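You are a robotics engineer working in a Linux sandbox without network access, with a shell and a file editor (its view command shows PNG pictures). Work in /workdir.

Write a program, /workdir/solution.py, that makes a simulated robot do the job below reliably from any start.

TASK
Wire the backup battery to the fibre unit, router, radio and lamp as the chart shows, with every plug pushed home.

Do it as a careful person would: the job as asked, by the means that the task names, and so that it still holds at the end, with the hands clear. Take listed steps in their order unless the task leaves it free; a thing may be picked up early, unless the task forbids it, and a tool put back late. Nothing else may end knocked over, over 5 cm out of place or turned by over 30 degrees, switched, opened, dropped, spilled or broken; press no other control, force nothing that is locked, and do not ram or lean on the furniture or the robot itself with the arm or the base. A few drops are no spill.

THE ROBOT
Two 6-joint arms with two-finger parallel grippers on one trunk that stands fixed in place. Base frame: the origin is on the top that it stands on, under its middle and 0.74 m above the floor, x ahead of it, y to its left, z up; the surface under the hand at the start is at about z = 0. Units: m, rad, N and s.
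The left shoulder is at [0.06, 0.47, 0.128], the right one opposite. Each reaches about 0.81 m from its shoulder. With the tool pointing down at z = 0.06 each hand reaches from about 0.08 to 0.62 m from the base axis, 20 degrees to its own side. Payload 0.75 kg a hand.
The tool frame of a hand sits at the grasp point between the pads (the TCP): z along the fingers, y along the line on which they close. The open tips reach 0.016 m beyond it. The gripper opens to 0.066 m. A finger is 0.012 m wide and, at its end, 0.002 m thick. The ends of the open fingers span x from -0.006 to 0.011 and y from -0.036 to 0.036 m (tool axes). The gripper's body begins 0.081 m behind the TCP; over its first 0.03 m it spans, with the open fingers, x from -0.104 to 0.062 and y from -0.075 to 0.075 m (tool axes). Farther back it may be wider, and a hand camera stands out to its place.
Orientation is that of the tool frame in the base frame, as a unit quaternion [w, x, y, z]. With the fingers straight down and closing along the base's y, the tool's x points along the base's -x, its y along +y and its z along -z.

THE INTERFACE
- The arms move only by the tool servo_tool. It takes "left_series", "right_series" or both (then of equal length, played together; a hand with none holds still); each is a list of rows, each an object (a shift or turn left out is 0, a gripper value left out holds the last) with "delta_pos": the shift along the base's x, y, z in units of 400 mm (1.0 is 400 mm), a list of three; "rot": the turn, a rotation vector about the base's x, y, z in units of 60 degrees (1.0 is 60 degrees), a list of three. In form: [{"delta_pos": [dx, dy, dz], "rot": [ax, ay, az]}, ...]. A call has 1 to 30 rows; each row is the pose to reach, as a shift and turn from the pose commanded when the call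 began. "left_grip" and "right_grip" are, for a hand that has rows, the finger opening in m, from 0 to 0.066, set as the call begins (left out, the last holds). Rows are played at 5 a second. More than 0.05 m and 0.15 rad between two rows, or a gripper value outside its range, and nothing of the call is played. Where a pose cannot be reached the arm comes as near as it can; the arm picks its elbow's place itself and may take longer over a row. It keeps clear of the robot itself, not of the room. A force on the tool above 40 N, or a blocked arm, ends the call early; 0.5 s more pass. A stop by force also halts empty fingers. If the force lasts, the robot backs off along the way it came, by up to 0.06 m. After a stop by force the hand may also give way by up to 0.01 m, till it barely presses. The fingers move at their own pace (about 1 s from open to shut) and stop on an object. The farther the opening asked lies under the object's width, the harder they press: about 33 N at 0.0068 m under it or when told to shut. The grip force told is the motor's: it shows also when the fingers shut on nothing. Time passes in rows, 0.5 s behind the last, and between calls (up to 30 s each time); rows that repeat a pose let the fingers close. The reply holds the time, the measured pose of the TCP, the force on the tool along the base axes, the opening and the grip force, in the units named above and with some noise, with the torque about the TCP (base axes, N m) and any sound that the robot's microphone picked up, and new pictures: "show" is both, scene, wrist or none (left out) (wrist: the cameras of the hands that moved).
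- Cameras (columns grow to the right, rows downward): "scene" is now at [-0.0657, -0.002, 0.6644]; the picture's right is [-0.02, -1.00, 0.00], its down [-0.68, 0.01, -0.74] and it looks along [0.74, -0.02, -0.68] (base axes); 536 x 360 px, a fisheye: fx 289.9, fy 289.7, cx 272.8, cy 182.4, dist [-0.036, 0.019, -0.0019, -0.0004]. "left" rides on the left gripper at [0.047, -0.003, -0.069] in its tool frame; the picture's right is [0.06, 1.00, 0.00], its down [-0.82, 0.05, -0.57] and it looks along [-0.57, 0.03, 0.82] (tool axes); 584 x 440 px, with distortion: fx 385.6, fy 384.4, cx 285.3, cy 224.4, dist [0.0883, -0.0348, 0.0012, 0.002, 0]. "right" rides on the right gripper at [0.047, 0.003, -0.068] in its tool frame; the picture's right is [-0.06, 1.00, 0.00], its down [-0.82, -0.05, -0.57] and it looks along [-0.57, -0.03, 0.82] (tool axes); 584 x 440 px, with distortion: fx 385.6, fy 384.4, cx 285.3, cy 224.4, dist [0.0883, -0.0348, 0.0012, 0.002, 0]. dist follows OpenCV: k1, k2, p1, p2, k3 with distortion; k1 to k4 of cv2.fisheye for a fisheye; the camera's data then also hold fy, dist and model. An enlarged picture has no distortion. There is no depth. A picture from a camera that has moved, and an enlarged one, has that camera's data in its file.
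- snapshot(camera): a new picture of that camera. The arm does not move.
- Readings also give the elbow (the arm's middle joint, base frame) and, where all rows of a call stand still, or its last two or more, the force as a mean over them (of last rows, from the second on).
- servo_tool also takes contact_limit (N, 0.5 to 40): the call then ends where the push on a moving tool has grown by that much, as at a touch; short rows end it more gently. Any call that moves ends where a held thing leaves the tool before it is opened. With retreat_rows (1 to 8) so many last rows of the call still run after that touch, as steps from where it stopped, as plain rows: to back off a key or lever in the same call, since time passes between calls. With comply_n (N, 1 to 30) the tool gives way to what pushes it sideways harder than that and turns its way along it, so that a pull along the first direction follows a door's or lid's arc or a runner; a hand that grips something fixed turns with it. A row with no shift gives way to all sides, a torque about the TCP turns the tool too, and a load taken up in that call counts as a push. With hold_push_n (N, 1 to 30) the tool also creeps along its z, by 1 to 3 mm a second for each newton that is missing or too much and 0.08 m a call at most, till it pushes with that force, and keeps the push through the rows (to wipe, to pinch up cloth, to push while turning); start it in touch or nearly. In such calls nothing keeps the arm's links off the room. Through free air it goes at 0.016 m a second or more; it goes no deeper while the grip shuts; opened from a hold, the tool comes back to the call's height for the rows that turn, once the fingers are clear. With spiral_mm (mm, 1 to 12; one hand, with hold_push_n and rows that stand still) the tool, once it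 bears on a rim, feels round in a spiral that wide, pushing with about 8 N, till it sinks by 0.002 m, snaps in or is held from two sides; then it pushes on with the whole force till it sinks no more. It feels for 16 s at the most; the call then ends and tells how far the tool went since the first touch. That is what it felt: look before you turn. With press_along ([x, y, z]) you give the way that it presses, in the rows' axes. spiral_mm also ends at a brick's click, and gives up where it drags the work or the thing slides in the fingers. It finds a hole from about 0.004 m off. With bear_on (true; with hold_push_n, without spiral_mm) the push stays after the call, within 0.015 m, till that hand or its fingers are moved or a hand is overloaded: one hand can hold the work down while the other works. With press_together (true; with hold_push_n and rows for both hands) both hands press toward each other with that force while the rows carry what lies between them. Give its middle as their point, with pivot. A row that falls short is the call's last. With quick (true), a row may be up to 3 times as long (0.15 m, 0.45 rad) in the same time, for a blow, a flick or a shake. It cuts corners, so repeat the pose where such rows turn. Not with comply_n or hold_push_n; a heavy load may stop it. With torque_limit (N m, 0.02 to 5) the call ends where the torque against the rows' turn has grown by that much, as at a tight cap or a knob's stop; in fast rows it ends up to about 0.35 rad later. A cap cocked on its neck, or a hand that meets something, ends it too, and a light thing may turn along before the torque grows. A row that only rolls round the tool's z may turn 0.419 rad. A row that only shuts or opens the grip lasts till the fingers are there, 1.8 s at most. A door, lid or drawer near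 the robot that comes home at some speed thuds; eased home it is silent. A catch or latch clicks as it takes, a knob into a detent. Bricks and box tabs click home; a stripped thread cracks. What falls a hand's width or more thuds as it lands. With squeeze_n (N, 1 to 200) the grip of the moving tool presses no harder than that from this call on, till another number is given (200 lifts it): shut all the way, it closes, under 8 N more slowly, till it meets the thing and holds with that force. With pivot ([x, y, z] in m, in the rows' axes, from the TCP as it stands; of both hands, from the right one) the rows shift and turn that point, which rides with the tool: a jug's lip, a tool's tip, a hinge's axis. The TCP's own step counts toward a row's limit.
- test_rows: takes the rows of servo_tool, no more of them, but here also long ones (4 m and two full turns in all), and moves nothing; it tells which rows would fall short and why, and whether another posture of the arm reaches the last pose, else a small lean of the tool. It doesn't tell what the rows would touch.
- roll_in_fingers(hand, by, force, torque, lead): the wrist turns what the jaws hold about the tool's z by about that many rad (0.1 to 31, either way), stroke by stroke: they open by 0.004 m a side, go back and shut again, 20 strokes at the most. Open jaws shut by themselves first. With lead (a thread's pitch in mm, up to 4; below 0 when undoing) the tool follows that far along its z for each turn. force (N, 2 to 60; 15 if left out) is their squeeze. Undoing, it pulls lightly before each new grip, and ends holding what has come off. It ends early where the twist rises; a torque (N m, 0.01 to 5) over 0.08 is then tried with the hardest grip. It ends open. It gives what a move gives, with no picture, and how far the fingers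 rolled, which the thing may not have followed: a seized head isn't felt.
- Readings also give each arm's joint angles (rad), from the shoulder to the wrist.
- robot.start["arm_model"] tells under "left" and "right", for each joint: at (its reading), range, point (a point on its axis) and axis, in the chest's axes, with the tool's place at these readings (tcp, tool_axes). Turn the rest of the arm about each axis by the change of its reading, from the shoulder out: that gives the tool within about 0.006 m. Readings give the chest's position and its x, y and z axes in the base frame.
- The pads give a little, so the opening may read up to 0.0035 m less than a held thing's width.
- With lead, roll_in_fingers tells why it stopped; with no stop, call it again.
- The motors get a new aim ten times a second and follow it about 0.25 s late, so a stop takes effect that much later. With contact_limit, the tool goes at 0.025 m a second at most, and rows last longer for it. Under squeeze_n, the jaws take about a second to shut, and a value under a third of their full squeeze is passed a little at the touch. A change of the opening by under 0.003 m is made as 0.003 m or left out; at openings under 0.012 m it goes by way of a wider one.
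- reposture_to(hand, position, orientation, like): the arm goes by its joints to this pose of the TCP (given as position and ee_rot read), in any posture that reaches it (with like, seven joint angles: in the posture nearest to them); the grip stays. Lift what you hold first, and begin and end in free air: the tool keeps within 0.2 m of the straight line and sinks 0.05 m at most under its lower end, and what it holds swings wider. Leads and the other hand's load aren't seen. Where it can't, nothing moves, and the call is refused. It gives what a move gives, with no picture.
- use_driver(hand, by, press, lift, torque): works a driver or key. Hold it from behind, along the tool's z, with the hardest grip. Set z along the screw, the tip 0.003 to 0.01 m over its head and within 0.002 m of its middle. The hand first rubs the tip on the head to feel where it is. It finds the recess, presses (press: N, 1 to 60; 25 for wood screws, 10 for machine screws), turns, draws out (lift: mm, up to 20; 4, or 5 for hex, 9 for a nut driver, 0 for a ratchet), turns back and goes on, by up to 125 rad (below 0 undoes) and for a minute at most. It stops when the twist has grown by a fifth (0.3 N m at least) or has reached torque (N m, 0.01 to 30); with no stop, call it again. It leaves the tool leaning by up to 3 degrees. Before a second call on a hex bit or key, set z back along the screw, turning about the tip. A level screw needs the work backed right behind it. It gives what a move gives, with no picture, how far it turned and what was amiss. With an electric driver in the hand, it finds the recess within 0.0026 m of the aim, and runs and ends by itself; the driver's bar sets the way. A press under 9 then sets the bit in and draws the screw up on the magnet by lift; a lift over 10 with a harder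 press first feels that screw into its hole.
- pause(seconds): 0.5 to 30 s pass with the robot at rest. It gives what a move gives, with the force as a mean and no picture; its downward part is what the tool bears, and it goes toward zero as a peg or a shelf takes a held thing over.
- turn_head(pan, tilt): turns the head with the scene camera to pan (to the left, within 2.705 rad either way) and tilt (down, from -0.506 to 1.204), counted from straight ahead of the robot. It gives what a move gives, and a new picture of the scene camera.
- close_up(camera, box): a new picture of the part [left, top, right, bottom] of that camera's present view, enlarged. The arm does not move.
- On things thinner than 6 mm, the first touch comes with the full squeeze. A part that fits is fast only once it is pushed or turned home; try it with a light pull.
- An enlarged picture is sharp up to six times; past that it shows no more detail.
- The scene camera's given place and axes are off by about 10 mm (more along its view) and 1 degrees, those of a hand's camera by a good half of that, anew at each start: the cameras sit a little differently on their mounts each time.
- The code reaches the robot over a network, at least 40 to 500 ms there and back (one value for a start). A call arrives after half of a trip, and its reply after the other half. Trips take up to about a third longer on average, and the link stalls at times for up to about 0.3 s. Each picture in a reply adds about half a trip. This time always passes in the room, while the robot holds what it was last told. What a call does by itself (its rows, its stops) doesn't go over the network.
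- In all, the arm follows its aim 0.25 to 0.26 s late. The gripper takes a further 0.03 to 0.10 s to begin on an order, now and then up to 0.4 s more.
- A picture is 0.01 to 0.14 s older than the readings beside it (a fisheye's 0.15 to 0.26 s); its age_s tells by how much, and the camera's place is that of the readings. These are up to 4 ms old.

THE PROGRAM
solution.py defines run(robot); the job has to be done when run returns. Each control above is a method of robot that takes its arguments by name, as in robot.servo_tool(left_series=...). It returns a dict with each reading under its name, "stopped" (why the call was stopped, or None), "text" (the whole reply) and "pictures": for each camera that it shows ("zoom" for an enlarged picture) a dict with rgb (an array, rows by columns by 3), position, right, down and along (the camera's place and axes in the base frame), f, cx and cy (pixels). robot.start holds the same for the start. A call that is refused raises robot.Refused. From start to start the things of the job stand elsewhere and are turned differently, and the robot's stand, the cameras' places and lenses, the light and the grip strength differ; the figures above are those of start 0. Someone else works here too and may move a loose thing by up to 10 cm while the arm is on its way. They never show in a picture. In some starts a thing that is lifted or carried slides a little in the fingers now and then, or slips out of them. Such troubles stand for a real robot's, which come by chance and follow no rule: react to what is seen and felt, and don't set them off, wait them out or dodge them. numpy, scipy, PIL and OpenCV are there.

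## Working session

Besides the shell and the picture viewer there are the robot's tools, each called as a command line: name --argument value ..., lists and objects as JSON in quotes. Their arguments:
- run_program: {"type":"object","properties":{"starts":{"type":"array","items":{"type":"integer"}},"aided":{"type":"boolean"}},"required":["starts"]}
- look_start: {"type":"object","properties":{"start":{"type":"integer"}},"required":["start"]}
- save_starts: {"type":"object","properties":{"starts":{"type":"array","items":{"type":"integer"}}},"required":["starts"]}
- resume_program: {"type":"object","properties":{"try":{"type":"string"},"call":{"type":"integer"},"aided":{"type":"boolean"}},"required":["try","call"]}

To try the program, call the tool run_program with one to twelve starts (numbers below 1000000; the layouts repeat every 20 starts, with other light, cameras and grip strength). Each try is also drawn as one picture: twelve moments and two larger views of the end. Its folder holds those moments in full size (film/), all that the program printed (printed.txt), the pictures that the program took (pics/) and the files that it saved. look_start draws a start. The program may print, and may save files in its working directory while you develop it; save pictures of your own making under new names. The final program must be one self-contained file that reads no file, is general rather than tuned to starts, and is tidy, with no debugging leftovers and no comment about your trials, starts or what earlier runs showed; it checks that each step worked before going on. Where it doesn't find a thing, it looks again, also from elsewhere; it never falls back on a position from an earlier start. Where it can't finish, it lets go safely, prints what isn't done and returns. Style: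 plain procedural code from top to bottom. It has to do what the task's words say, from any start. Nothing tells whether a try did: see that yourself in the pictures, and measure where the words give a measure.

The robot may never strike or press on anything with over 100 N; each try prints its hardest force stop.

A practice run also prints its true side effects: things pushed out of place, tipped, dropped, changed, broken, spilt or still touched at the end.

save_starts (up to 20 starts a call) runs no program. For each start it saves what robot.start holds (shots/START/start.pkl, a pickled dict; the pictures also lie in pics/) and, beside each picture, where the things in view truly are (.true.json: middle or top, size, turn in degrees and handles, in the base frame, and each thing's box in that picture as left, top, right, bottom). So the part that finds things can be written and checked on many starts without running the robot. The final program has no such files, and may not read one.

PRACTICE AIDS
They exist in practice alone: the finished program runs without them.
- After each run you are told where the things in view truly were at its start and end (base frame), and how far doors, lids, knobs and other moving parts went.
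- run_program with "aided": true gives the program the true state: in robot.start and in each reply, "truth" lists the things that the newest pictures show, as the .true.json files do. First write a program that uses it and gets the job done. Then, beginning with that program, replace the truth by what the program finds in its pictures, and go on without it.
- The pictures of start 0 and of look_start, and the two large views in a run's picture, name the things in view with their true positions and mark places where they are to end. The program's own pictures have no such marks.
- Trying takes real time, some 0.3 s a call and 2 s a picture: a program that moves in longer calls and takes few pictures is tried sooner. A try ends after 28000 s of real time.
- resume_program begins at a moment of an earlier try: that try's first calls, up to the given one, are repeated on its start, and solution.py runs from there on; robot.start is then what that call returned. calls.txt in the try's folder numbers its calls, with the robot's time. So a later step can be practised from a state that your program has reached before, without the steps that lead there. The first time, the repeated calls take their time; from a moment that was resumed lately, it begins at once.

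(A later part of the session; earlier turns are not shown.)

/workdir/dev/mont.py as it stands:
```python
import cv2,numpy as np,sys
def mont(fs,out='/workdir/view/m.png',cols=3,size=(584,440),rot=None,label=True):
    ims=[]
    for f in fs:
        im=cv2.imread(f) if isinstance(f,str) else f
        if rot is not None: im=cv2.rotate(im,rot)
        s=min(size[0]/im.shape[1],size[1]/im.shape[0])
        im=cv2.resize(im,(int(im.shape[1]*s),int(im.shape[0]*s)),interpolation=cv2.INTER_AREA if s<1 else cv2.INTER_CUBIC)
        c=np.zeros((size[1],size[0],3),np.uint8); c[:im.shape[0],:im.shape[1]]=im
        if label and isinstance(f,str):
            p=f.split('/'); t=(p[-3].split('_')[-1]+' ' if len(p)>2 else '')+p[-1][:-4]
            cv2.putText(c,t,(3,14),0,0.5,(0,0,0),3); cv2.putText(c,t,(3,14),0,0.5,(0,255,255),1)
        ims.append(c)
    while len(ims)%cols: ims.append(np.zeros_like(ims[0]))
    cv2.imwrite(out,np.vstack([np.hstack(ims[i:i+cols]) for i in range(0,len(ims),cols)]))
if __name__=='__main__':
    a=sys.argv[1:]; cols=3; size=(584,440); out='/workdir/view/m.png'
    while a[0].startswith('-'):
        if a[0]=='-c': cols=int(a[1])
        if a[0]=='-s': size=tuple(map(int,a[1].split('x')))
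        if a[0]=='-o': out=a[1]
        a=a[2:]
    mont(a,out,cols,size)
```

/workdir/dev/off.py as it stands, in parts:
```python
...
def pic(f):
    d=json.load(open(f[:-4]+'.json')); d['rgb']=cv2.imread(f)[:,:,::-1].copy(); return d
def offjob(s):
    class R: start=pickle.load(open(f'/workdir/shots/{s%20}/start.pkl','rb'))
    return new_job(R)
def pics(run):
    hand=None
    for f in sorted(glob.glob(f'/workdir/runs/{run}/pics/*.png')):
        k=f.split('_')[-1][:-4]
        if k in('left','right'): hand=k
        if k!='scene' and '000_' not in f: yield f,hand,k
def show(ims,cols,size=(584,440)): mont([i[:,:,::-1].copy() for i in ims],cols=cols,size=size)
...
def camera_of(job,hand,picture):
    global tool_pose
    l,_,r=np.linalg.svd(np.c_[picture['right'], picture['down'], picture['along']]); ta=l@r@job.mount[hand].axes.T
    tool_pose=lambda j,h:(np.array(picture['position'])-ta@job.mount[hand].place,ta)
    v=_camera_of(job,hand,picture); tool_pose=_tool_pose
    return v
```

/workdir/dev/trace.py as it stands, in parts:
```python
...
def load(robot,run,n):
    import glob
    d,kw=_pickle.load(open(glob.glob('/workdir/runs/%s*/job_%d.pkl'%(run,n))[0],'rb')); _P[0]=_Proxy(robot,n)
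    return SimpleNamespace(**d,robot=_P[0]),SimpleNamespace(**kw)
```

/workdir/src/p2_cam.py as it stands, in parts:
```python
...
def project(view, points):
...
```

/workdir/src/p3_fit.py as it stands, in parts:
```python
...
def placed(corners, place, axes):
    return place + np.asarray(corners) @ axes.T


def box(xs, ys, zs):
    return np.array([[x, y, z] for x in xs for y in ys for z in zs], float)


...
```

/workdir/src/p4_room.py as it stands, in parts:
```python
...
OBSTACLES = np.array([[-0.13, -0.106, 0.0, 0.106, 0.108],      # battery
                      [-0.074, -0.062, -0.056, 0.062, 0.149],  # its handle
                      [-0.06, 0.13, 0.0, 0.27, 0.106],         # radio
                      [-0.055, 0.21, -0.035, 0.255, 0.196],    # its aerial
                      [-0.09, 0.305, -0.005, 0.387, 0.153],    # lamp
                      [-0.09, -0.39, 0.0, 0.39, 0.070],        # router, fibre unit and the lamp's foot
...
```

View /workdir/start0/pics/000_scene.png

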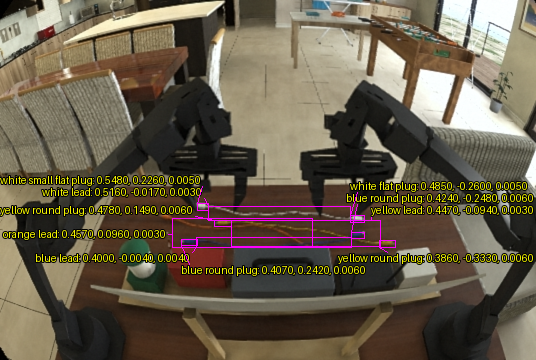

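```bash
cd /workdir; cat runs/024_start0/trace.txt | cut -c1-200 | sed -n '231,700p' | grep -v -e '^recognise' -e '^look' | head -260
```

```text
SETBACK the white plug is no longer where it was
== connect USB A 1080
shift [0.4163 -0.0038 0.0085] -175.3 to [0.3982 -0.0300 0.0050] 178.8 {'hand': 'right', 'facing': 0, 'pitch': 0, 'roll': 0}
pick white flat {'hand': 'right', 'facing': 0, 'pitch': 0, 'roll': 0} [0.4062 0.0067 0.0066] -176.3 0.0000 0
 down [1.616 0.4217 -1.855] 0.0165
held 0.9819 [6.629 -0.1102 15.49] [29.55 -0.0322 17.35] [7.246 7.253 -179.3] 0.0161
== connect USB A 1131
pick white flat {'hand': 'right', 'facing': 180, 'pitch': 11, 'roll': 8, 'lean': 0} [0.3967 -0.0342 0.0030] -160.4 -0.0050 0
 down [0.361 -0.6625 -2.705] 0.0156
held 0.9629 [-2.475 0.2325 15.79] [-25.15 0.2488 19.64] [-5.422 9.612 0.4153] 0.0161
held 0.961 [-2.531 0.2341 15.91] [-25.22 0.2952 19.68] [-5.305 9.426 0.2845] 0.0161
 sight 0.7227 miss [-24.2 -1.1 0.0625] gap 34.26 [-3.073 -3.386 0.4884] at [317.6 6.942 38.6] [-2.829 -3.353 -0.0526] F [2.3 3.3 4.3]
held 0.9571 [-2.512 0.2386 15.88] [-25.2 0.2963 19.65] [-5.295 9.432 0.2926] 0.0161
 sight 0.7045 miss [-15.55 -1.364 -0.7136] gap 25.57 [-0.2067 -0.2019 0.4458] at [317.6 7.104 39.54] [-2.697 -3.255 -0.0423] F [9.5 13.7 -2.4]
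 sight 0.6833 miss [-8.91 -0.5726 0.9284] gap 16.77 [-0.0194 -0.0261 -0.0384] at [317.6 6.828 39.67] [-2.666 -3.172 -0.0365] F [14.1 20.1 -0.5]
 sight 0.7876 miss [-4.099 -0.7672 0.4042] gap 12.67 [0.2393 -0.1917 -0.0224] at [317.5 7.08 39.72] [-2.662 -3.147 -0.0122] F [13.8 20.1 -0.6]
 sight 0.8084 miss [-3.352 -1.172 0.9503] gap 11.3 [0.0241 -0.2507 -0.0883] at [317.3 6.889 39.61] [-2.655 -3.035 0.0261] F [13.1 18.8 -0.3]
 sight 0.8509 miss [-1.65 -0.4152 1.116] gap 9.365 [0.0793 0.0420 0.0219] at [317.2 6.848 39.79] [-2.587 -2.756 -0.0157] F [10.5 16 -0.9]
 sight 0.8539 miss [-1.35 -1.36 1.253] gap 8.848 [-0.2099 0.3162 0.2723] at [317.2 7.227 39.67] [-2.569 -2.409 -0.0867] F [-6.3 -9.6 -0.4]
 sight 0.868 miss [-0.794 -2.336 1.912] gap 7.595 [-0.1456 0.2525 0.2456] at [317.1 6.922 39.81] [-2.559 -2.101 -0.1652] F [-9 -12.1 -1]
held 0.9627 [-2.448 0.2312 15.75] [-25.12 0.2724 19.62] [-4.902 9.694 0.3127] 0.0161
 sight 0.9002 miss [1.106 -0.6183 0.0787] gap 7.703 [-0.3986 0.3879 -0.6853] at [316.9 6.864 39.4] [-2.492 -1.794 -0.1656] F [14.1 19.4 -0.9]
push 0 gap 7.703 False slid [0.0646 -0.0075 -0.1279]
held 0.9589 [-2.397 0.1762 15.83] [-25.02 0.0845 19.96] [-4.259 10.33 0.6151] 0.0161
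 sight 0.906 miss [3.412 0.1409 -0.0265] gap 5.533 [-0.926 0.3211 -0.9376] at [317.3 6.816 40] [-2.425 -2.094 -0.2146] F [5.7 -1.9 -4.4]
push 6 gap 5.533 True slid [0.115 -0.0625 -0.0441]
held 0.9576 [-2.368 0.1235 15.91] [-24.96 -0.0406 20.2] [-3.88 10.73 0.7761] 0.0161
 sight 0.9016 miss [3.879 0.1085 -0.1022] gap 5.062 [-1.355 0.6567 -1.418] at [317.2 6.647 39.83] [-2.396 -2.107 -0.2063] F [15.1 6.9 -5.3]
push 9 gap 5.062 True slid [0.1445 -0.1152 0.0280]
held 0.96 [-2.223 0.0420 15.9] [-24.75 -0.3254 20.55] [-3.459 11.63 1.275] 0.0161
 sight 0.9043 miss [4.074 0.0231 -0.1688] gap 4.703 [-1.706 1.555 -2.564] at [317.4 6.666 39.69] [-2.376 -2.106 -0.2283] F [12.9 3 -7.8]
push 12 gap 4.703 True slid [0.2887 -0.1966 0.0233]
SETBACK the right arm stopped: stopped in row 5 (right hand): the force on the tool passed its limit at 40 N (the readings are from after the stop); the commanded pose is now the measured one
== connect USB A 1186
inspect USB A 0.9759 [-3.008 2.989 3.011] [1.412 4.919 -3.946]
 sight 0.6718 miss [3.895 -0.0061 -0.8562] gap 4.697 [-1.074 4.96 -3.234] at [318.9 5.712 40.34] [-0.8759 0.0201 -0.6819] F [9.3 14.6 2.5]
behind 0.0048 [1.207 1.332 -1.532]
SETBACK the right arm stopped: stopped in row 4 (right hand): the held thing left the tool; the commanded pose is now the measured one
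== connect USB A 1205
inspect USB A 0.9795 [-3.113 0.5617 -0.3661] [2.891 -3.492 0.788]
 sight 0.6726 miss [3.739 -0.1245 -0.7242] gap 6.532 [-1.144 -3.46 1.538] at [318.8 6.191 40.33] [-1.14 0.0404 -0.8024] F [-7 -9.9 -3.4]
behind 0.0051 [0.8241 1.399 1.323]
 behind 6 [-0.7581 2.603 -3.345] [-5.5 -15.5 -0.1]
 behind 10 [2.823 4.559 -15.59] [23.3 18.8 0.4]
 behind 14 [2.679 5.261 -18.08] [31.9 23.8 3.5]
SETBACK the right arm stopped: stopped in row 2 (right hand): the force on the tool passed its limit at 40 N (the readings are from after the stop); the commanded pose is now the measured one
== connect USB A 1228
inspect USB A 0.9696 [-1.383 3.178 0.6371] [2.533 -1.551 -7.224]
 sight 0.6947 miss [5.15 -0.3513 -0.7656] gap 4.758 [-1.24 -1.457 -6.344] at [318.7 6.404 40.53] [-1.336 0.0208 -0.8939] F [14.9 21.9 1.2]
behind 0.0053 [-0.663 1.065 0.4559]
 behind 6 [0.8701 1.686 0.0707] [20.9 18.3 0.4]
 behind 10 [0.7126 3.077 0.8705] [18.4 8.3 -0.3]
SETBACK the right arm stopped: stopped in row 5 (right hand): the force on the tool passed its limit at 40 N (the readings are from after the stop); the commanded pose is now the measured one
== connect USB A 1250
inspect USB A 0.9235 [-1.39 4.668 -0.0208] [3.155 1.08 -10.58]
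 sight 0.701 miss [4.939 -0.4801 -2.283] gap 5.552 [-1.403 1.306 -9.699] at [318.7 6.226 40.28] [-1.262 0.0341 -0.8596] F [15.2 22.6 1.7]
behind 0.0053 [-0.1634 0.7669 2.334]
 behind 6 [0.5937 1.08 -4.056] [12.9 7.3 2.7]
 behind 10 [0.569 1.279 -4.556] [11.4 -0.8 3.1]
 behind 14 [0.53 1.475 -4.456] [14.8 -2.1 -0.5]
SETBACK the right arm stopped: stopped in row 5 (right hand): the arm was blocked; the commanded pose is now the measured one
== connect 9 V 1273
pick yellow round {'hand': 'right', 'facing': 180, 'pitch': 18, 'roll': 0, 'lean': 0} [0.4628 -0.0500 0.0037] 77.6 -0.0050 37
 down [-2.32 -2.099 -5.226] 0.0167
held 0.9388 [1.936 -0.1255 19.13] [-20.26 -0.8872 26.16] [0.2874 17.58 1.859] 0.0101
held 0.9591 [2.061 -0.1582 18.91] [-20.14 -1.114 25.93] [0.3608 17.55 2.331] 0.0101
 sight 0.803 miss [-21.87 -5.901 4.835] gap 23.76 [-5.913 -0.1000 0.3631] at [323.2 -95.93 41.64] [-2.902 0.8597 -0.5064] F [2.2 0.5 3.4]
held 0.9532 [2.054 -0.1541 18.94] [-20.15 -1.097 25.95] [0.3572 17.5 2.301] 0.0101
 sight 0.7386 miss [-20.15 -3.775 4.558] gap 24 [-3.584 -8.732 -1.098] at [319.3 -95.5 38.94] [-3.614 -6.927 1.071] F [-10 -10.5 -1.2]
 sight 0.7186 miss [-8.551 -0.7707 -0.1795] gap 18.28 [-0.2289 -0.4851 0.0647] at [319.4 -94.49 40.74] [-3.339 -7.061 1.089] F [12 13.3 -1.1]
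 sight 0.7807 miss [-4.782 -1.347 0.7616] gap 13.16 [0.1037 -0.4152 -0.0455] at [319.5 -94.91 40.87] [-3.243 -7.15 1.07] F [7.3 9.2 -1.3]
 sight 0.7944 miss [-2.965 -0.6025 0.6875] gap 11.42 [0.0116 -0.2963 0.0789] at [319.7 -94.75 40.9] [-3.191 -7.182 1.008] F [10.4 12.3 -2]
held 0.9411 [2.143 -0.0678 20.27] [-19.87 -0.764 27.89] [0.2247 19.08 1.706] 0.0097
 sight 0.8006 miss [2.525 -0.0702 -0.7892] gap 7.227 [-0.2817 1.737 0.2178] at [319.7 -94.72 41.15] [-3.205 -7.183 1.024] F [11.4 13.7 -1.6]
push 0 gap 7.227 True slid [0.0890 0.0863 1.33]
SETBACK the right arm stopped: stopped in row 5 (right hand): the held thing left the tool; the commanded pose is now the measured one
== connect 9 V 1319
inspect 9 V 0.9879 [-1.806 0.7321 -4.601] [-9.071 -5.902 -1.157]
 sight 0.6765 miss [5.355 -0.1548 -2.776] gap 8.519 [-0.6038 -6.002 -0.484] at [321 -96.91 41.2] [-0.6556 -0.0205 -0.1333] F [0.2 0.2 4.3]
behind 0.0023 [-1.169 -0.5889 -0.655]
 behind 6 [0.9456 1.713 1.581] [20.3 11.2 -1]
 behind 10 [1.771 5.523 2.194] [21.2 8 0.3]
 behind 14 [3.631 12.14 3.399] [29.6 9.9 -2.8]
 behind 18 [6.999 19.28 4.647] [32.5 9.8 -4]
 behind 21 [36.64 17.82 -1.467] [19.9 5.5 -6.9]
 behind 1 [38.25 19.04 3.491] [13.8 11.7 -2.4]
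== connect 9 V 1345
inspect 9 V 0.225 [-4.852 2.458 7.237] [-11.13 -6.293 -8.671]
shift [0.3547 -0.0611 0.0067] 83.95 to [0.4732 -0.0900 0.0062] -158 {'hand': 'right', 'facing': 0, 'pitch': 0, 'roll': 0}
pick yellow round {'hand': 'right', 'facing': 0, 'pitch': 0, 'roll': 20} [0.3489 -0.0654 0.0019] 84.41 0.0000 0
SETBACK the yellow plug lies otherwise than it seemed to
== connect 9 V 1368
shift [0.3547 -0.0608 0.0067] 83.99 to [0.4732 -0.0900 0.0062] -158 {'hand': 'right', 'facing': 0, 'pitch': 0, 'roll': 0}
pick yellow round {'hand': 'right', 'facing': 0, 'pitch': 0, 'roll': 20} [0.3491 -0.0650 0.0019] 84.32 0.0000 0
SETBACK the yellow plug lies otherwise than it seemed to
== connect 9 V 1396
shift [0.3549 -0.0610 0.0072] 84.1 to [0.4732 -0.0900 0.0062] -158 {'hand': 'right', 'facing': 0, 'pitch': 0, 'roll': 0}
pick yellow round {'hand': 'right', 'facing': 0, 'pitch': 0, 'roll': 20} [0.3491 -0.0649 0.0020] 84.44 0.0000 0
SETBACK the yellow plug lies otherwise than it seemed to
== connect 9 V 1424
shift [0.3547 -0.0608 0.0067] 84.12 to [0.4732 -0.0900 0.0062] -158 {'hand': 'right', 'facing': 180, 'pitch': 0, 'roll': 0}
pick yellow round {'hand': 'right', 'facing': 180, 'pitch': 0, 'roll': -20} [0.35 -0.0645 0.0030] 83.73 0.0000 0
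SETBACK the yellow plug lies otherwise than it seemed to
== connect 9 V 1449
shift [0.3549 -0.0611 0.0067] 83.99 to [0.4732 -0.0900 0.0062] -158 {'hand': 'right', 'facing': 0, 'pitch': 0, 'roll': 0}
pick yellow round {'hand': 'right', 'facing': 0, 'pitch': 0, 'roll': 20} [0.3491 -0.0650 0.0018] 84.39 0.0000 0
SETBACK the yellow plug lies otherwise than it seemed to
== connect 9 V 1473
shift [0.3548 -0.0609 0.0067] 84.03 to [0.4732 -0.0900 0.0062] -158 {'hand': 'right', 'facing': 0, 'pitch': 0, 'roll': 0}
pick yellow round {'hand': 'right', 'facing': 0, 'pitch': 0, 'roll': 20} [0.3491 -0.0651 0.0020] 84.46 0.0000 0
SETBACK the yellow plug lies otherwise than it seemed to
== connect 9 V 1501
shift [0.3547 -0.0608 0.0067] 84 to [0.4732 -0.0900 0.0062] -158 {'hand': 'right', 'facing': 0, 'pitch': 0, 'roll': 0}
pick yellow round {'hand': 'right', 'facing': 0, 'pitch': 0, 'roll': 20} [0.349 -0.0650 0.0017] 84.56 0.0000 0
SETBACK the yellow plug lies otherwise than it seemed to
== connect 12 V 1529
pick blue round {'hand': 'right', 'facing': 180, 'pitch': 18, 'roll': 0, 'lean': 0} [0.4304 -0.0393 0.0036] 78.82 -0.0050 0
 down [-0.2157 -0.1119 0.0074] 0.0170
held 0.9789 [-0.6898 0.0284 13.14] [-22.92 -0.0271 20.13] [0.0208 17.46 0.1354] 0.0110
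held 0.9734 [-0.4238 0.0509 12.67] [-22.58 -0.2017 19.89] [0.0965 18.05 0.6163] 0.0110
 sight 0.8124 miss [-25.4 -4.319 1.242] gap 33.18 [-5.352 -2.117 -0.3289] at [319.2 -44.07 38.94] [-3.064 -2.135 -0.1539] F [2.6 1.8 3.4]
held 0.9823 [-0.5185 0.0495 12.77] [-22.68 -0.2028 19.97] [0.0967 18 0.6155] 0.0110
 sight 0.7611 miss [-14.61 -4.855 -3.389] gap 30.17 [-2.12 -0.3197 0.3635] at [319.8 -43.82 39.79] [-2.931 -1.698 -0.1827] F [-5.8 -8.6 -1.5]
 sight 0.7509 miss [-8.744 -0.1698 3.263] gap 13.11 [-0.1307 -0.4211 -0.1004] at [319.3 -44.02 39.66] [-2.934 -1.779 -0.1164] F [7.5 8.9 -2]
 sight 0.729 miss [-5.014 -1.516 0.1296] gap 14.27 [-0.0591 -0.4527 0.0361] at [319.3 -43.99 40.02] [-2.912 -1.844 -0.1109] F [14 17.1 -0.5]
 sight 0.7387 miss [-3.352 -0.6866 0.8376] gap 11.36 [-0.1573 0.0548 -0.0639] at [319.3 -44.02 39.84] [-2.915 -1.886 -0.0874] F [14.4 17.3 -0.1]
held 0.9791 [-0.5376 0.0594 12.83] [-22.7 -0.1797 20.02] [0.0917 17.98 0.5832] 0.0110
 sight 0.8426 miss [2.481 -0.408 0.4381] gap 6.179 [-0.0353 0.0446 -0.0070] at [319.2 -43.93 40.25] [-2.898 -1.896 -0.0665] F [13.4 15.5 -2.6]
push 0 gap 6.179 True slid [-0.0192 0.0098 0.0563]
held 0.9411 [-0.4579 0.0622 13.12] [-22.12 -0.0787 21.7] [0.0280 21.61 0.3494] 0.0110
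 sight 0.9658 miss [5.867 -0.1096 -1.482] gap 4.395 [0.2423 3.306 0.3028] at [319.2 -44.22 40.3] [-2.853 -1.895 -0.0894] F [14.2 12.5 -4.7]
push 6 gap 4.395 True slid [0.0605 0.0126 0.3419]
held 0.9448 [-0.3038 0.0510 12.95] [-21.89 -0.2311 21.73] [0.0935 22.13 0.693] 0.0110
 sight 0.9587 miss [8.314 -0.0971 -1.623] gap 1.984 [0.2392 3.679 -0.2812] at [319.2 -44.18 40.53] [-2.854 -1.892 -0.0750] F [12.7 7.2 -7.4]
push 9 gap 1.984 True slid [0.2147 0.0014 0.1782]
held 0.9434 [-0.1192 0.0529 12.69] [-21.68 -0.2983 21.52] [0.1257 22.26 0.861] 0.0110
 sight 0.9937 miss [10.5 -0.1223 -1.594] gap -0.3065 [0.2394 3.782 -0.5098] at [319.2 -44.35 40.57] [-2.855 -1.888 -0.0597] F [28.8 23.2 -2.3]
push 12 gap -0.3065 True slid [0.3992 0.0033 -0.0827]
== connect 12 V 1587
inspect 12 V 0.9783 [3.058 0.9888 -0.8386] [-9.02 3.436 -0.3545]
 sight 0.9806 miss [10.06 -0.0674 -1.463] gap -0.1036 [-0.0573 3.38 -0.5842] at [319 -45.19 39.75] [-2.893 -1.903 -0.1045] F [5.7 7.1 1.8]
== connect router 1589
shift [0.4457 -0.4726 0.0135] -98.26 to [0.4282 -0.235 0.0062] 159.6 {'hand': 'right', 'facing': 0, 'pitch': 0, 'roll': 0}
pick blue round {'hand': 'right', 'facing': 0, 'pitch': 0, 'roll': 0} [0.4433 -0.4699 0.0084] -96.99 0.0000 0
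 down [0.0308 0.9263 -1.096] 0.0188
held 0.8491 [2.864 0.0483 12.12] [26.16 0.4367 12.11] [-0.0401 0.0003 -179] 0.0108
== connect router 1629
pick blue round {'hand': 'right', 'facing': 180, 'pitch': 18, 'roll': 0, 'lean': 0} [0.4288 -0.2456 0.0039] 154.3 -0.0050 0
 down [0.7573 0.7195 1.021] 0.0169
held 0.9928 [-2.02 0.0424 12.56] [-24.14 -0.2939 19.88] [0.1321 18.3 0.8198] 0.0110
held 0.9669 [-2.068 0.0231 12.69] [-24.21 -0.3109 19.94] [0.1325 18.12 0.8141] 0.0110
 sight 0.8238 miss [-24.51 -1.125 2.426] gap 29.89 [-4.128 -2.087 -0.7579] at [318.3 -227.4 40.28] [-3.422 -1.127 0.8368] F [1.3 0.7 4.3]
held 0.9409 [-2.353 0.0002 13.21] [-24.59 -0.2963 20.17] [0.1237 17.38 0.7215] 0.0110
 sight 0.7761 miss [-14.95 -0.9309 1.862] gap 21.58 [-0.4935 -1.435 0.0524] at [318.5 -227 40.83] [-3.302 -1.391 0.7485] F [11.2 7.3 -2.3]
 sight 0.7427 miss [-9.383 -0.8487 0.9952] gap 17.23 [-0.2752 -0.4395 -0.1595] at [318.6 -227 40.98] [-3.24 -1.437 0.7861] F [10.1 6.3 -2.6]
 sight 0.8155 miss [-4.446 -0.2561 1.061] gap 12.11 [0.3446 0.0744 0.2005] at [318.5 -226.8 41.11] [-3.212 -1.443 0.8273] F [10.2 7.2 -2.3]
 sight 0.7281 miss [-1.932 -1.975 0.1842] gap 11.01 [-0.3508 -0.1749 -0.232] at [318.5 -226.9 41.23] [-3.225 -1.421 0.8429] F [10.8 7.5 -2.2]
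 sight 0.8061 miss [-2.663 -0.8356 2.408] gap 8.459 [-0.1261 -0.2619 0.1296] at [318.5 -226.7 41.01] [-3.226 -1.422 0.8547] F [-1.5 -1.2 -4.7]
 sight 0.7862 miss [-1.063 -0.171 -3.095] gap 15.57 [0.2704 -0.6268 -0.0130] at [318.3 -226.8 41.11] [-3.208 -1.409 0.8958] F [-1.7 -1.2 2.9]
 sight 0.8053 miss [-2.009 -0.8741 1.879] gap 8.537 [-0.1378 0.0069 -0.1712] at [318.3 -226.9 41.2] [-3.23 -1.412 0.9015] F [7.1 4.8 -3.8]
held 0.9835 [-2.124 0.0319 12.74] [-24.24 -0.2358 20.06] [0.1066 18.3 0.6524] 0.0110
 sight 0.9605 miss [0.3419 -0.8567 3.138] gap 4.076 [-0.3181 1.655 -0.7426] at [318.4 -226.8 40.89] [-3.204 -1.413 0.9098] F [14.4 8.5 -2.8]
push 0 gap 4.076 False slid [0.229 0.0317 -0.4754]
held 0.9783 [-2.273 0.0409 13.07] [-24.49 -0.1454 20.1] [0.0801 17.56 0.453] 0.0110
 sight 0.7185 miss [-12.58 -2.229 0.0426] gap 22.34 [-0.0757 -1.357 0.253] at [318.2 -226.8 40.97] [-3.269 -1.564 0.8961] F [-8.8 -5.9 -0.9]
 sight 0.7844 miss [-9.513 -0.4767 2.906] gap 14.31 [0.0566 -0.4014 0.1889] at [318.5 -227 40.8] [-3.276 -1.572 0.8552] F [10.1 6.7 -2.2]
 sight 0.7497 miss [-4.901 -1.093 0.7073] gap 13.12 [-0.3372 -0.0374 -0.3961] at [318.4 -226.6 41.08] [-3.252 -1.531 0.885] F [10.6 7.3 -2.4]
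 sight 0.7413 miss [-3.315 -1.26 1.007] gap 11.11 [-0.1192 -0.0878 -0.0455] at [318.5 -226.4 41.07] [-3.253 -1.514 0.9041] F [8.4 4.7 -4.8]
 sight 0.7653 miss [-0.9877 -1.26 0.8801] gap 9.054 [-0.0017 -0.2622 -0.0173] at [318.5 -226.8 41.07] [-3.253 -1.503 0.9192] F [9.9 6.3 -1.8]
 sight 0.7723 miss [-0.9023 -1.29 0.9921] gap 8.795 [-0.0290 -0.2275 -0.0201] at [318.5 -226.8 41.13] [-3.264 -1.485 0.9197] F [2 1.8 -2.8]
 sight 0.7863 miss [-0.7015 -1.957 1.424] gap 7.987 [-0.333 -0.3144 0.0859] at [318.5 -226.7 41.21] [-3.253 -1.475 0.9314] F [2.9 2.5 -2.3]
held 0.97 [-2.076 0.1094 12.61] [-24.16 0.0806 20.04] [0.0132 18.6 0.0701] 0.0110
 sight 0.8165 miss [1.68 0.0430 -0.5491] gap 8.077 [-0.1733 1.02 0.1383] at [318.5 -226.7 41.11] [-3.224 -1.465 0.9651] F [12.1 7.7 -3.6]
push 0 gap 8.077 False slid [0.1965 0.0685 -0.4578]
held 0.9632 [-1.985 0.0468 12.78] [-23.91 -0.1793 20.64] [0.0961 19.74 0.5504] 0.0110
 sight 0.9949 miss [4.705 0.0396 -0.5602] gap 4.785 [0.0966 1.798 -0.6412] at [318.5 -226.7 41.07] [-3.18 -1.48 0.944] F [8.3 3.4 -3.7]
push 6 gap 4.785 True slid [0.2882 0.0059 -0.2966]
held 0.9473 [-2.032 0.0445 12.89] [-23.99 -0.2015 20.67] [0.1055 19.51 0.5988] 0.0110
 sight 0.9929 miss [9.893 -0.0331 -0.7326] gap 0.0797 [0.0538 1.039 -0.6714] at [318.4 -226.6 41.15] [-3.216 -1.484 0.9948] F [17.6 8.5 -0.1]
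push 9 gap 0.0797 True slid [0.2404 0.0036 -0.1816]
held 0.9385 [-1.842 0.0186 12.64] [-23.86 -0.2665 20.25] [0.1238 19.05 0.6935] 0.0110
 sight 0.9947 miss [9.721 -0.0487 -0.6457] gap 0.1119 [-0.2049 1.064 -1.098] at [318.4 -226.3 41.01] [-3.191 -1.481 0.9911] F [32 15.5 -2.8]
push 12 gap 0.1119 True slid [0.4307 -0.0223 -0.4307]
== connect router 1701
inspect router 0.9658 [2.673 2.485 -0.7618] [-8.671 1.254 -0.988]
 sight 0.9918 miss [9.984 -0.0632 -1.073] gap 0.1481 [-0.1755 1.201 -0.9295] at [318.4 -228.4 40.87] [-3.357 -1.452 0.8327] F [1.6 1.9 4.2]
== connect fibre unit 1703
shift [0.5218 -0.4304 0.0088] -96.1 to [0.4282 -0.39 0.0062] 159 {'hand': 'right', 'facing': 0, 'pitch': 0, 'roll': 0}
pick yellow round {'hand': 'right', 'facing': 0, 'pitch': 0, 'roll': 0} [0.5211 -0.426 0.0075] -95.71 0.0000 0
 down [-1.293 0.4084 1.049] 0.0180
held 0.8625 [3.894 0.0703 9.672] [27.19 0.3853 9.797] [0.4798 -0.0032 -179.2] 0.0108
== connect fibre unit 1739
pick yellow round {'hand': 'right', 'facing': 180, 'pitch': 18, 'roll': -20, 'lean': 0} [0.43 -0.3964 0.0111] -161.3 -0.0050 2
 down [-0.0436 -1.556 -2.678] 0.0220
held 0.9903 [-1.096 0.0668 14.91] [-23.28 -0.108 22.02] [0.0666 17.76 0.4262] 0.0110
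held 0.9918 [-1.083 0.0810 14.89] [-23.26 -0.0434 22.05] [0.0468 17.89 0.3037] 0.0110
 sight 0.5268 miss [-17.38 1.745 -1.28] gap 31.65 [-3.592 -4.726 -1.578] at [320.3 -381.1 23.96] [-3.543 -4.56 1.771] F [1.5 0.5 4.6]
held 0.985 [-1.081 0.0850 14.87] [-23.26 -0.0347 22.02] [0.0451 17.86 0.292] 0.0110
 sight 0.5583 miss [-15.35 2.079 3.604] gap 18.53 [-0.2293 2.587 0.3919] at [320.9 -377.9 24.87] [-3.49 -2.061 1.341] F [10.2 3.2 -2.1]
 sight 0.5299 miss [-7.067 1.809 -0.9799] gap 18.31 [0.3097 -0.8963 -0.2852] at [321.1 -375.6 24.63] [-3.518 -2.354 1.302] F [-7.5 -2.4 0.5]
 sight 0.4433 miss [-5.654 -3.933 2.223] gap 11.58 [-0.2268 0.3592 0.0279] at [321.2 -377.9 25.15] [-3.516 -2.35 1.299] F [10.1 2.7 -2.5]
 sight 0.5025 miss [-2.311 -1.561 1.364] gap 9.672 [-0.2575 -0.1928 0.2016] at [321.2 -377.9 25.28] [-3.518 -2.36 1.297] F [8.7 3.2 -3.5]
 sight 0.5236 miss [-2.243 -0.5812 1.327] gap 9.634 [0.0651 -0.0959 -0.0284] at [321.2 -377.8 25.39] [-3.559 -2.362 1.292] F [8.2 3.8 -2.6]
 sight 0.5258 miss [-2.228 -0.4645 1.33] gap 9.588 [0.0515 -0.0332 -0.2487] at [321.1 -377.9 25.04] [-3.603 -2.373 1.319] F [9 2.6 -3.3]
 sight 0.499 miss [-0.5965 -1.294 -0.729] gap 11.2 [-0.3186 -0.5721 0.1472] at [321.1 -377.8 24.92] [-3.608 -2.366 1.324] F [0.4 0.2 3.2]
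held 0.9413 [-1.102 0.0721 14.92] [-23.3 -0.0538 22] [0.0478 17.7 0.3071] 0.0110
 sight 0.8162 miss [3.666 -1.425 3.329] gap 1.226 [-0.3304 -0.0583 0.0433] at [321.1 -378.2 25.3] [-3.548 -2.364 1.363] F [10.1 2.8 -3.3]
push 0 gap 1.226 True slid [-0.0214 -0.0128 0.0437]
held 0.9215 [-0.8816 0.0438 15.01] [-22.88 -0.198 22.69] [0.0916 19.27 0.5904] 0.0110
 sight 0.8393 miss [3.889 -1.47 3.361] gap 0.5175 [-0.1379 1.616 -0.7238] at [321 -378 25.37] [-3.569 -2.364 1.352] F [20.1 2.7 -8.2]
push 6 gap 0.5175 True slid [0.1989 -0.0412 0.1318]
held 0.9325 [0.0343 -0.0050 15.36] [-21.26 -0.4292 24.8] [0.1619 23.9 1.04] 0.0110
 sight 0.7351 miss [3.603 -1.426 3.493] gap -0.6068 [0.0287 6.149 -1.537] at [321.1 -378.3 25.39] [-3.568 -2.365 1.353] F [24.7 4.1 -3.7]
push 9 gap -0.6068 True slid [1.115 -0.0900 0.4841]
== connect fibre unit 1796
inspect fibre unit 0.5955 [3.287 5.281 -11.14] [0.7749 -11.8 11.95]
pick yellow round {'hand': 'right', 'facing': 180, 'pitch': 18, 'roll': -10, 'lean': 0} [0.3458 -0.3822 0.0139] -167.5 -0.0050 1
 down [-0.5684 -0.2691 -0.1902] 0.0244
held 0.8112 [0.0955 0.0471 13.93] [-22.06 -0.2426 21.14] [0.1121 18.03 0.7065] 0.0108
held 0.9799 [0.0798 0.0613 13.95] [-22.1 -0.1583 21.09] [0.0864 17.84 0.5353] 0.0108
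 sight 0.5943 miss [-7.76 -2.143 -6.166] gap 25.88 [0.0198 2.599 -0.0817] at [336.4 -378.9 33.45] [-3.462 0.7865 1.243] F [1.8 0.7 3.4]
held 0.9712 [0.0763 0.0647 13.97] [-22.1 -0.1354 21.11] [0.0788 17.86 0.4876] 0.0108
 sight 0.5354 miss [-12.3 -2.831 -0.4708] gap 22.52 [-0.1141 -0.3522 1.607] at [338.5 -379.4 33.8] [-3.636 0.5517 -0.3708] F [-8.7 -1.2 -0.4]
 sight 0.482 miss [-9.573 -2.029 1.621] gap 16.35 [0.0243 0.1468 -0.0728] at [338.5 -380.1 34.61] [-3.563 0.5867 -0.3282] F [9.8 3.6 -2.7]
 sight 0.5082 miss [-5.809 -1.082 1.1] gap 13.41 [-0.3343 0.1633 -0.0714] at [338.5 -380.5 35] [-3.481 0.5856 -0.2664] F [7.5 2.6 -3.4]
 sight 0.5411 miss [-2.364 -1.092 0.8728] gap 10.52 [-0.0697 -0.4277 -0.1611] at [338.5 -380.6 35.07] [-3.414 0.5943 -0.2064] F [9.4 3.1 -4.1]
 sight 0.5555 miss [-0.8322 -0.7024 0.5603] gap 9.466 [-0.0678 -0.4514 -0.0562] at [338.5 -380.5 35.21] [-3.379 0.6003 -0.1462] F [11 2.8 -2.8]
held 0.9099 [0.0642 0.0775 13.99] [-22.12 -0.0615 21.11] [0.0557 17.8 0.3386] 0.0108
 sight 0.6897 miss [5.046 -0.7689 -0.2533] gap 4.755 [0.0076 -0.4487 0.1033] at [338.5 -380.4 35.8] [-3.331 0.6162 -0.0813] F [11.3 2.3 -3]
push 0 gap 4.755 True slid [-0.0121 0.0128 0.0247]
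held 0.9368 [0.0036 0.0753 14.11] [-22.2 -0.0452 21.17] [0.0492 17.65 0.2935] 0.0108
 sight 0.6265 miss [16.62 -0.7745 -1.827] gap -4.119 [0.3639 -2.218 0.3731] at [338.5 -380.6 34.91] [-3.362 0.5981 -0.1463] F [8.5 2.9 -4.7]
push 6 gap -4.119 True slid [-0.0727 0.0107 0.1399]
held 0.9658 [0.0473 0.0671 14.08] [-22.16 -0.0620 21.13] [0.0525 17.62 0.3143] 0.0108
 sight 0.0000 miss [21.78 0.0457 -2.969] gap -8.478 [0.0372 -1.155 -0.0987] at [338.5 -380.5 35.21] [-3.379 0.6003 -0.1462] F [27.2 4.9 -3.6]
SETBACK the socket of the fibre unit is not in sight
== connect fibre unit 1844
inspect fibre unit 0.6051 [2.193 9.349 -18.35] [26.16 -4.155 17.58]
pick yellow round {'hand': 'right', 'facing': 180, 'pitch': 18, 'roll': -10, 'lean': 0} [0.3484 -0.3854 0.0093] -164 -0.0050 1
 down [-0.1727 -1.157 0.4691] 0.0210
held 0.9566 [-0.3394 0.0507 13.19] [-22.48 -0.2481 20.44] [0.1163 18.14 0.7288] 0.0110
held 0.9919 [-0.3112 0.0653 13.14] [-22.45 -0.1795 20.41] [0.0950 18.17 0.597] 0.0110
 sight 0.6075 miss [-22.53 1.387 -0.7503] gap 34.37 [-0.0387 -2.308 -0.3925] at [321.5 -375.5 24.28] [-3.592 -4.319 1.558] F [-2.4 -0.5 1.5]
held 0.9886 [-0.3206 0.0618 13.16] [-22.46 -0.1691 20.42] [0.0896 18.17 0.5633] 0.0110
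 sight 0.589 miss [-16.07 -0.3633 1.71] gap 21.97 [0.1936 2.132 0.3608] at [321.5 -375.4 25.04] [-3.351 -2.392 1.22] F [11.6 3.4 -3]
 sight 0.4591 miss [-7.005 -1.523 -1.203] gap 18.54 [-0.1147 -0.6444 -0.0216] at [321.5 -375.2 25] [-3.379 -2.457 1.26] F [-0.5 0.1 1.7]
 sight 0.4768 miss [-6.896 -0.9991 2.877] gap 11.77 [-0.2674 0.3731 -0.1824] at [321.5 -375.4 25.38] [-3.442 -2.455 1.297] F [9.9 2.5 -3]
 sight 0.5587 miss [-2.976 -0.2049 0.5296] gap 11.56 [0.1964 -0.2805 -0.1683] at [321.3 -375.4 24.94] [-3.451 -2.421 1.356] F [1.6 -0.5 4.6]
held 0.952 [-0.4855 0.0649 13.47] [-22.69 -0.0868 20.53] [0.0622 17.64 0.3693] 0.0110
 sight 0.8717 miss [4.009 -0.939 2.593] gap 1.919 [0.256 -0.5062 0.0627] at [321.3 -375.4 25.31] [-3.419 -2.419 1.385] F [11.2 2.7 -2]
push 0 gap 1.919 True slid [-0.165 0.0030 0.3063]
held 0.9522 [-0.5316 0.0457 13.58] [-22.74 -0.1213 20.62] [0.0682 17.58 0.4067] 0.0110
 sight 0.6553 miss [4.36 -3.274 2.53] gap 1.658 [0.0479 -0.4646 0.0253] at [321.3 -377.5 25.37] [-3.476 -2.428 1.335] F [22.4 5.4 -7.3]
push 6 gap 1.658 True slid [-0.211 -0.0161 0.4203]
held 0.9546 [-0.1664 0.0263 13.65] [-22.17 -0.2354 21.32] [0.1015 19.22 0.6386] 0.0110
 sight 0.8369 miss [4.094 -0.8786 2.701] gap 1.218 [0.1986 1.181 -0.5231] at [321.3 -375.4 25.39] [-3.395 -2.42 1.391] F [28 5.3 -6.3]
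push 9 gap 1.218 True slid [0.1542 -0.0355 0.4935]
held 0.9573 [1.549 0.0516 13.25] [-19.59 -0.2326 23.03] [0.0831 24.83 0.7029] 0.0110
 sight 0.8004 miss [3.79 2.118 2.8] gap -0.1643 [0.217 6.687 -0.9815] at [321.2 -372.5 25.18] [-3.421 -2.42 1.378] F [34.5 7.6 -1.5]
push 12 gap -0.1643 True slid [1.87 -0.0102 0.0876]
```

```bash
cd /workdir; grep -c sound runs/024_start0/trace.txt; cat runs/024_start0/printed.txt | head -40; ls runs/019_start3 runs/019_start3/pics; ls runs/023_start0/pics | head -50; python3 - <<'E'
import json,glob
for f in glob.glob('/workdir/shots/0/pics/*.true.json'):
    for t in json.load(open(f))['things']:
        if 'plug' not in t['name'] and 'lead' not in t['name']: print(f[-20:],t)
E
```

```text
0
Setback: the orange plug has slid too far in the fingers
Setback: the left arm stopped: stopped in row 15 (left hand): the arm was blocked (forearm on something outside); the commanded pose is now the measured one
Setback: the left arm stopped: stopped in row 5 (left hand): the force on the tool passed its limit at 40 N (the readings are from after the stop); the commanded pose is now the measured one
Setback: no loose orange plug is in sight
Setback: no loose orange plug is in sight
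Setback: no loose orange plug is in sight
Setback: no loose orange plug is in sight
Setback: no loose orange plug is in sight
Setback: the white plug is no longer where it was
Setback: the white plug is no longer where it was
Setback: the right arm stopped: stopped in row 5 (right hand): the force on the tool passed its limit at 40 N (the readings are from after the stop); the commanded pose is now the measured one
Setback: the right arm stopped: stopped in row 4 (right hand): the held thing left the tool; the commanded pose is now the measured one
Setback: the right arm stopped: stopped in row 2 (right hand): the force on the tool passed its limit at 40 N (the readings are from after the stop); the commanded pose is now the measured one
Setback: the right arm stopped: stopped in row 5 (right hand): the force on the tool passed its limit at 40 N (the readings are from after the stop); the commanded pose is now the measured one
Setback: the right arm stopped: stopped in row 5 (right hand): the arm was blocked; the commanded pose is now the measured one
Setback: the right arm stopped: stopped in row 5 (right hand): the held thing left the tool; the commanded pose is now the measured one
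Setback: the yellow plug lies otherwise than it seemed to
Setback: the yellow plug lies otherwise than it seemed to
Setback: the yellow plug lies otherwise than it seemed to
Setback: the yellow plug lies otherwise than it seemed to
Setback: the yellow plug lies otherwise than it seemed to
Setback: the yellow plug lies otherwise than it seemed to
Setback: the yellow plug lies otherwise than it seemed to
Setback: the socket of the fibre unit is not in sight
Setback: the socket of the fibre unit is not in sight
Setback: the socket of the fibre unit is not in sight
Setback: the socket of the fibre unit is not in sight
Setback: the white plug has slid too far in the fingers
Setback: the white plug has slid too far in the fingers
Setback: the white plug has slid too far in the fingers
Setback: the white plug has slid too far in the fingers
Setback: the white plug has slid too far in the fingers
Setback: the white plug has slid too far in the fingers
Setback: the white plug has slid too far in the fingers
Setback: the white plug has slid too far in the fingers
Not done: the plugs of USB B, USB A, 9 V, fibre unit, radio, lamp
runs/019_start3:
board.pkl
calls.txt
film
film.png
kept.pkl
pics
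printed.txt
solution.py

runs/019_start3/pics:
000_left.json
000_left.png
000_right.json
000_right.png
000_scene.json
000_scene.png
006_left.json
006_left.png
009_left.json
009_left.png
010_zoom.json
010_zoom.png
012_left.json
012_left.png
014_left.json
014_left.png
017_left.json
017_left.png
019_left.json
019_left.png
027_zoom.json
027_zoom.png
035_zoom.json
035_zoom.png
042_zoom.json
042_zoom.png
049_right.json
049_right.png
052_right.json
052_right.png
053_zoom.json
053_zoom.png
055_right.json
055_right.png
057_right.json
057_right.png
060_right.json
060_right.png
062_right.json
062_right.png
070_zoom.json
070_zoom.png
076_zoom.json
076_zoom.png
084_zoom.json
084_zoom.png
092_zoom.json
092_zoom.png
110_zoom.json
110_zoom.png
111_zoom.json
111_zoom.png
114_zoom.json
114_zoom.png
115_zoom.json
115_zoom.png
118_zoom.json
118_zoom.png
120_zoom.json
120_zoom.png
122_zoom.json
122_zoom.png
124_zoom.json
124_zoom.png
126_zoom.json
126_zoom.png
127_zoom.json
127_zoom.png
130_zoom.json
130_zoom.png
131_zoom.json
131_zoom.png
133_zoom.json
133_zoom.png
134_zoom.json
134_zoom.png
136_zoom.json
136_zoom.png
137_zoom.json
137_zoom.png
```

```bash
cd /workdir; cat > dev/t18.py <<'E'
exec(open('/workdir/dev/off.py').read())
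d=pickle.load(open('runs/023_start0/job.pkl','rb')); job=offjob(0); job.mount=d['mount']; job.board=d['board']; print(job.board)
ims=[]
for f,hand,k in list(pics('024_start0'))[:16]:
    if k=='zoom': continue
    v=camera_of(job,hand,pic(f)); im=cv2.resize(v.rgb,None,fx=2,fy=2,interpolation=cv2.INTER_CUBIC)
    im=(255*(im/255.)**0.6).astype(np.uint8)
    for o in OBSTACLES[:7]:
        c=placed(box((o[0],o[2]),(o[1],o[3]),(0,o[4])),job.board.place,job.board.axes); p=project(v,c)*2
        for i in range(8):
            for j in range(i):
                if bin(i^j).count('1')==1: cv2.line(im,tuple(np.clip(p[i],-5000,5000).astype(int)),tuple(np.clip(p[j],-5000,5000).astype(int)),(0,255,0),1)
    ims.append(im); print(f,v.place)
show(ims[:2],1,(1168,880))
E
python3 dev/t18.py
```

```text
namespace(place=array([ 0.318, -0.023,  0.   ]), axes=array([[ 1.,  0.,  0.],
       [-0.,  1.,  0.],
       [ 0.,  0.,  1.]]))
/workdir/runs/024_start0/pics/021_left.png [0.468 0.133 0.214]
/workdir/runs/024_start0/pics/059_left.png [0.493 0.305 0.253]
/workdir/runs/024_start0/pics/063_left.png [0.472 0.22  0.326]
/workdir/runs/024_start0/pics/067_left.png [0.469 0.498 0.329]
/workdir/runs/024_start0/pics/069_left.png [0.51  0.362 0.154]
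```

View /workdir/view/m.png

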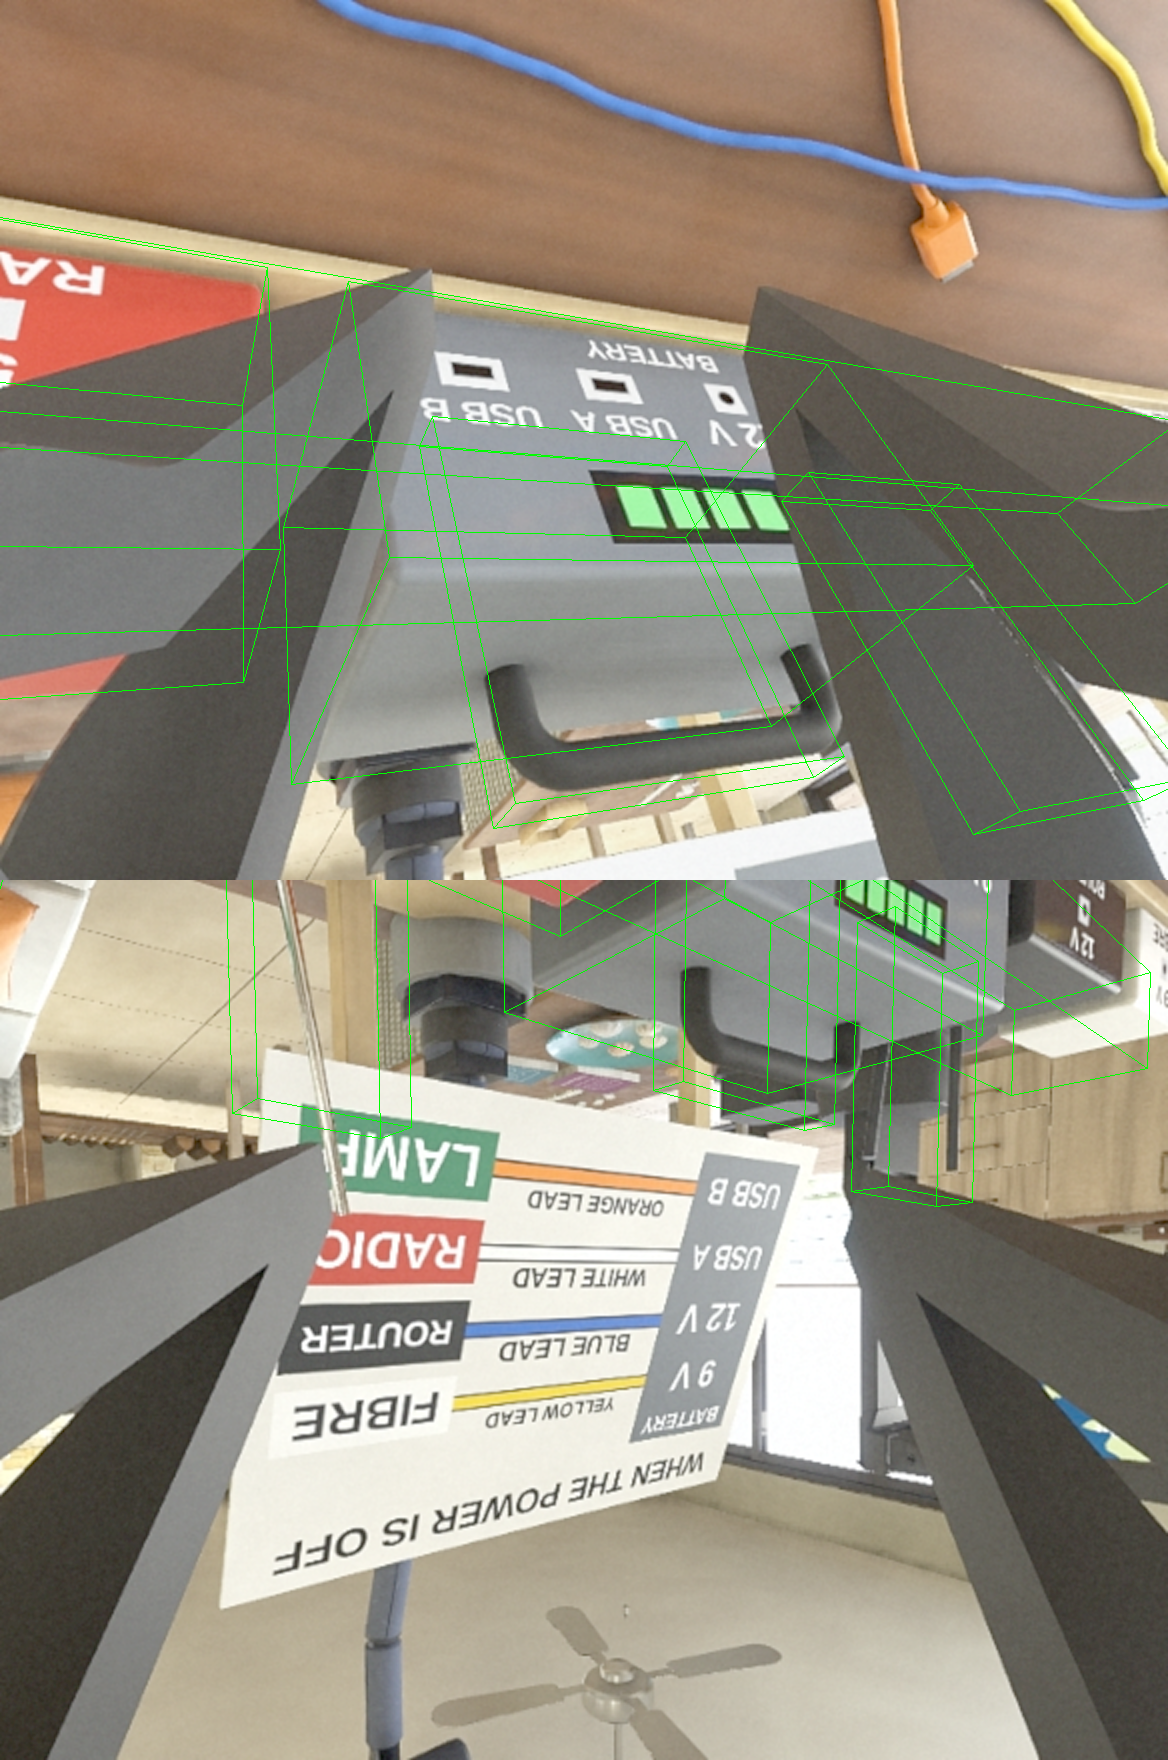

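```bash
cd /workdir; cat > dev/t19.py <<'E'
exec(open('/workdir/dev/off.py').read())
from scipy.optimize import least_squares
d=pickle.load(open('runs/023_start0/job.pkl','rb')); job=offjob(0); job.mount=d['mount']; job.board=d['board']
v=camera_of(job,'left',pic('runs/024_start0/pics/059_left.png'))
def hit(px,x):
    r=least_squares(lambda q: project(v,placed([x,q[0],q[1]],job.board.place,job.board.axes))-px,[0.1,0.15]); return r.x
for name,px,xs in (('radio tip',(340,1215),(-0.035,-0.045,-0.055)),('radio low',(285,880),(-0.035,-0.045,-0.055)),('router a',(952,1170),(-0.07,-0.085)),('router b',(868,1168),(-0.07,-0.085)),('handle',(745,1080),(-0.065,))):
    for x in xs: print(name,x,hit((np.array(px)-[0,880])/2,x))
ims=[]
for s in (0,3,5,7):
    im=cv2.imread(f'shots/{s}/pics/000_scene.png')[:,:,::-1]; im=im[215:325,120:440]; ims.append((255*(cv2.resize(im,None,fx=4,fy=4,interpolation=cv2.INTER_CUBIC)/255.)**0.6).astype(np.uint8))
show(ims,1,(1280,440))
E
python3 dev/t19.py; ls runs/019_start0/pics/*left.png runs/024_start0/film
```

```text
radio tip -0.035 [0.233 0.224]
radio tip -0.045 [0.229 0.223]
radio tip -0.055 [0.224 0.222]
radio low -0.035 [0.246 0.137]
radio low -0.045 [0.243 0.132]
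radio low -0.055 [0.239 0.126]
router a -0.07 [-0.237  0.152]
router a -0.085 [-0.272  0.146]
router b -0.07 [-0.124  0.163]
router b -0.085 [-0.152  0.158]
handle -0.065 [0.005 0.136]
runs/019_start0/pics/000_left.png
runs/019_start0/pics/006_left.png
runs/019_start0/pics/009_left.png
runs/019_start0/pics/012_left.png
runs/019_start0/pics/014_left.png
runs/019_start0/pics/017_left.png
runs/019_start0/pics/020_left.png

runs/024_start0/film:
00_0s.png
01_77s.png
02_130s.png
03_266s.png
04_512s.png
05_712s.png
06_977s.png
07_1205s.png
08_1648s.png
09_2246s.png
10_2492s.png
11_2829s.png
```

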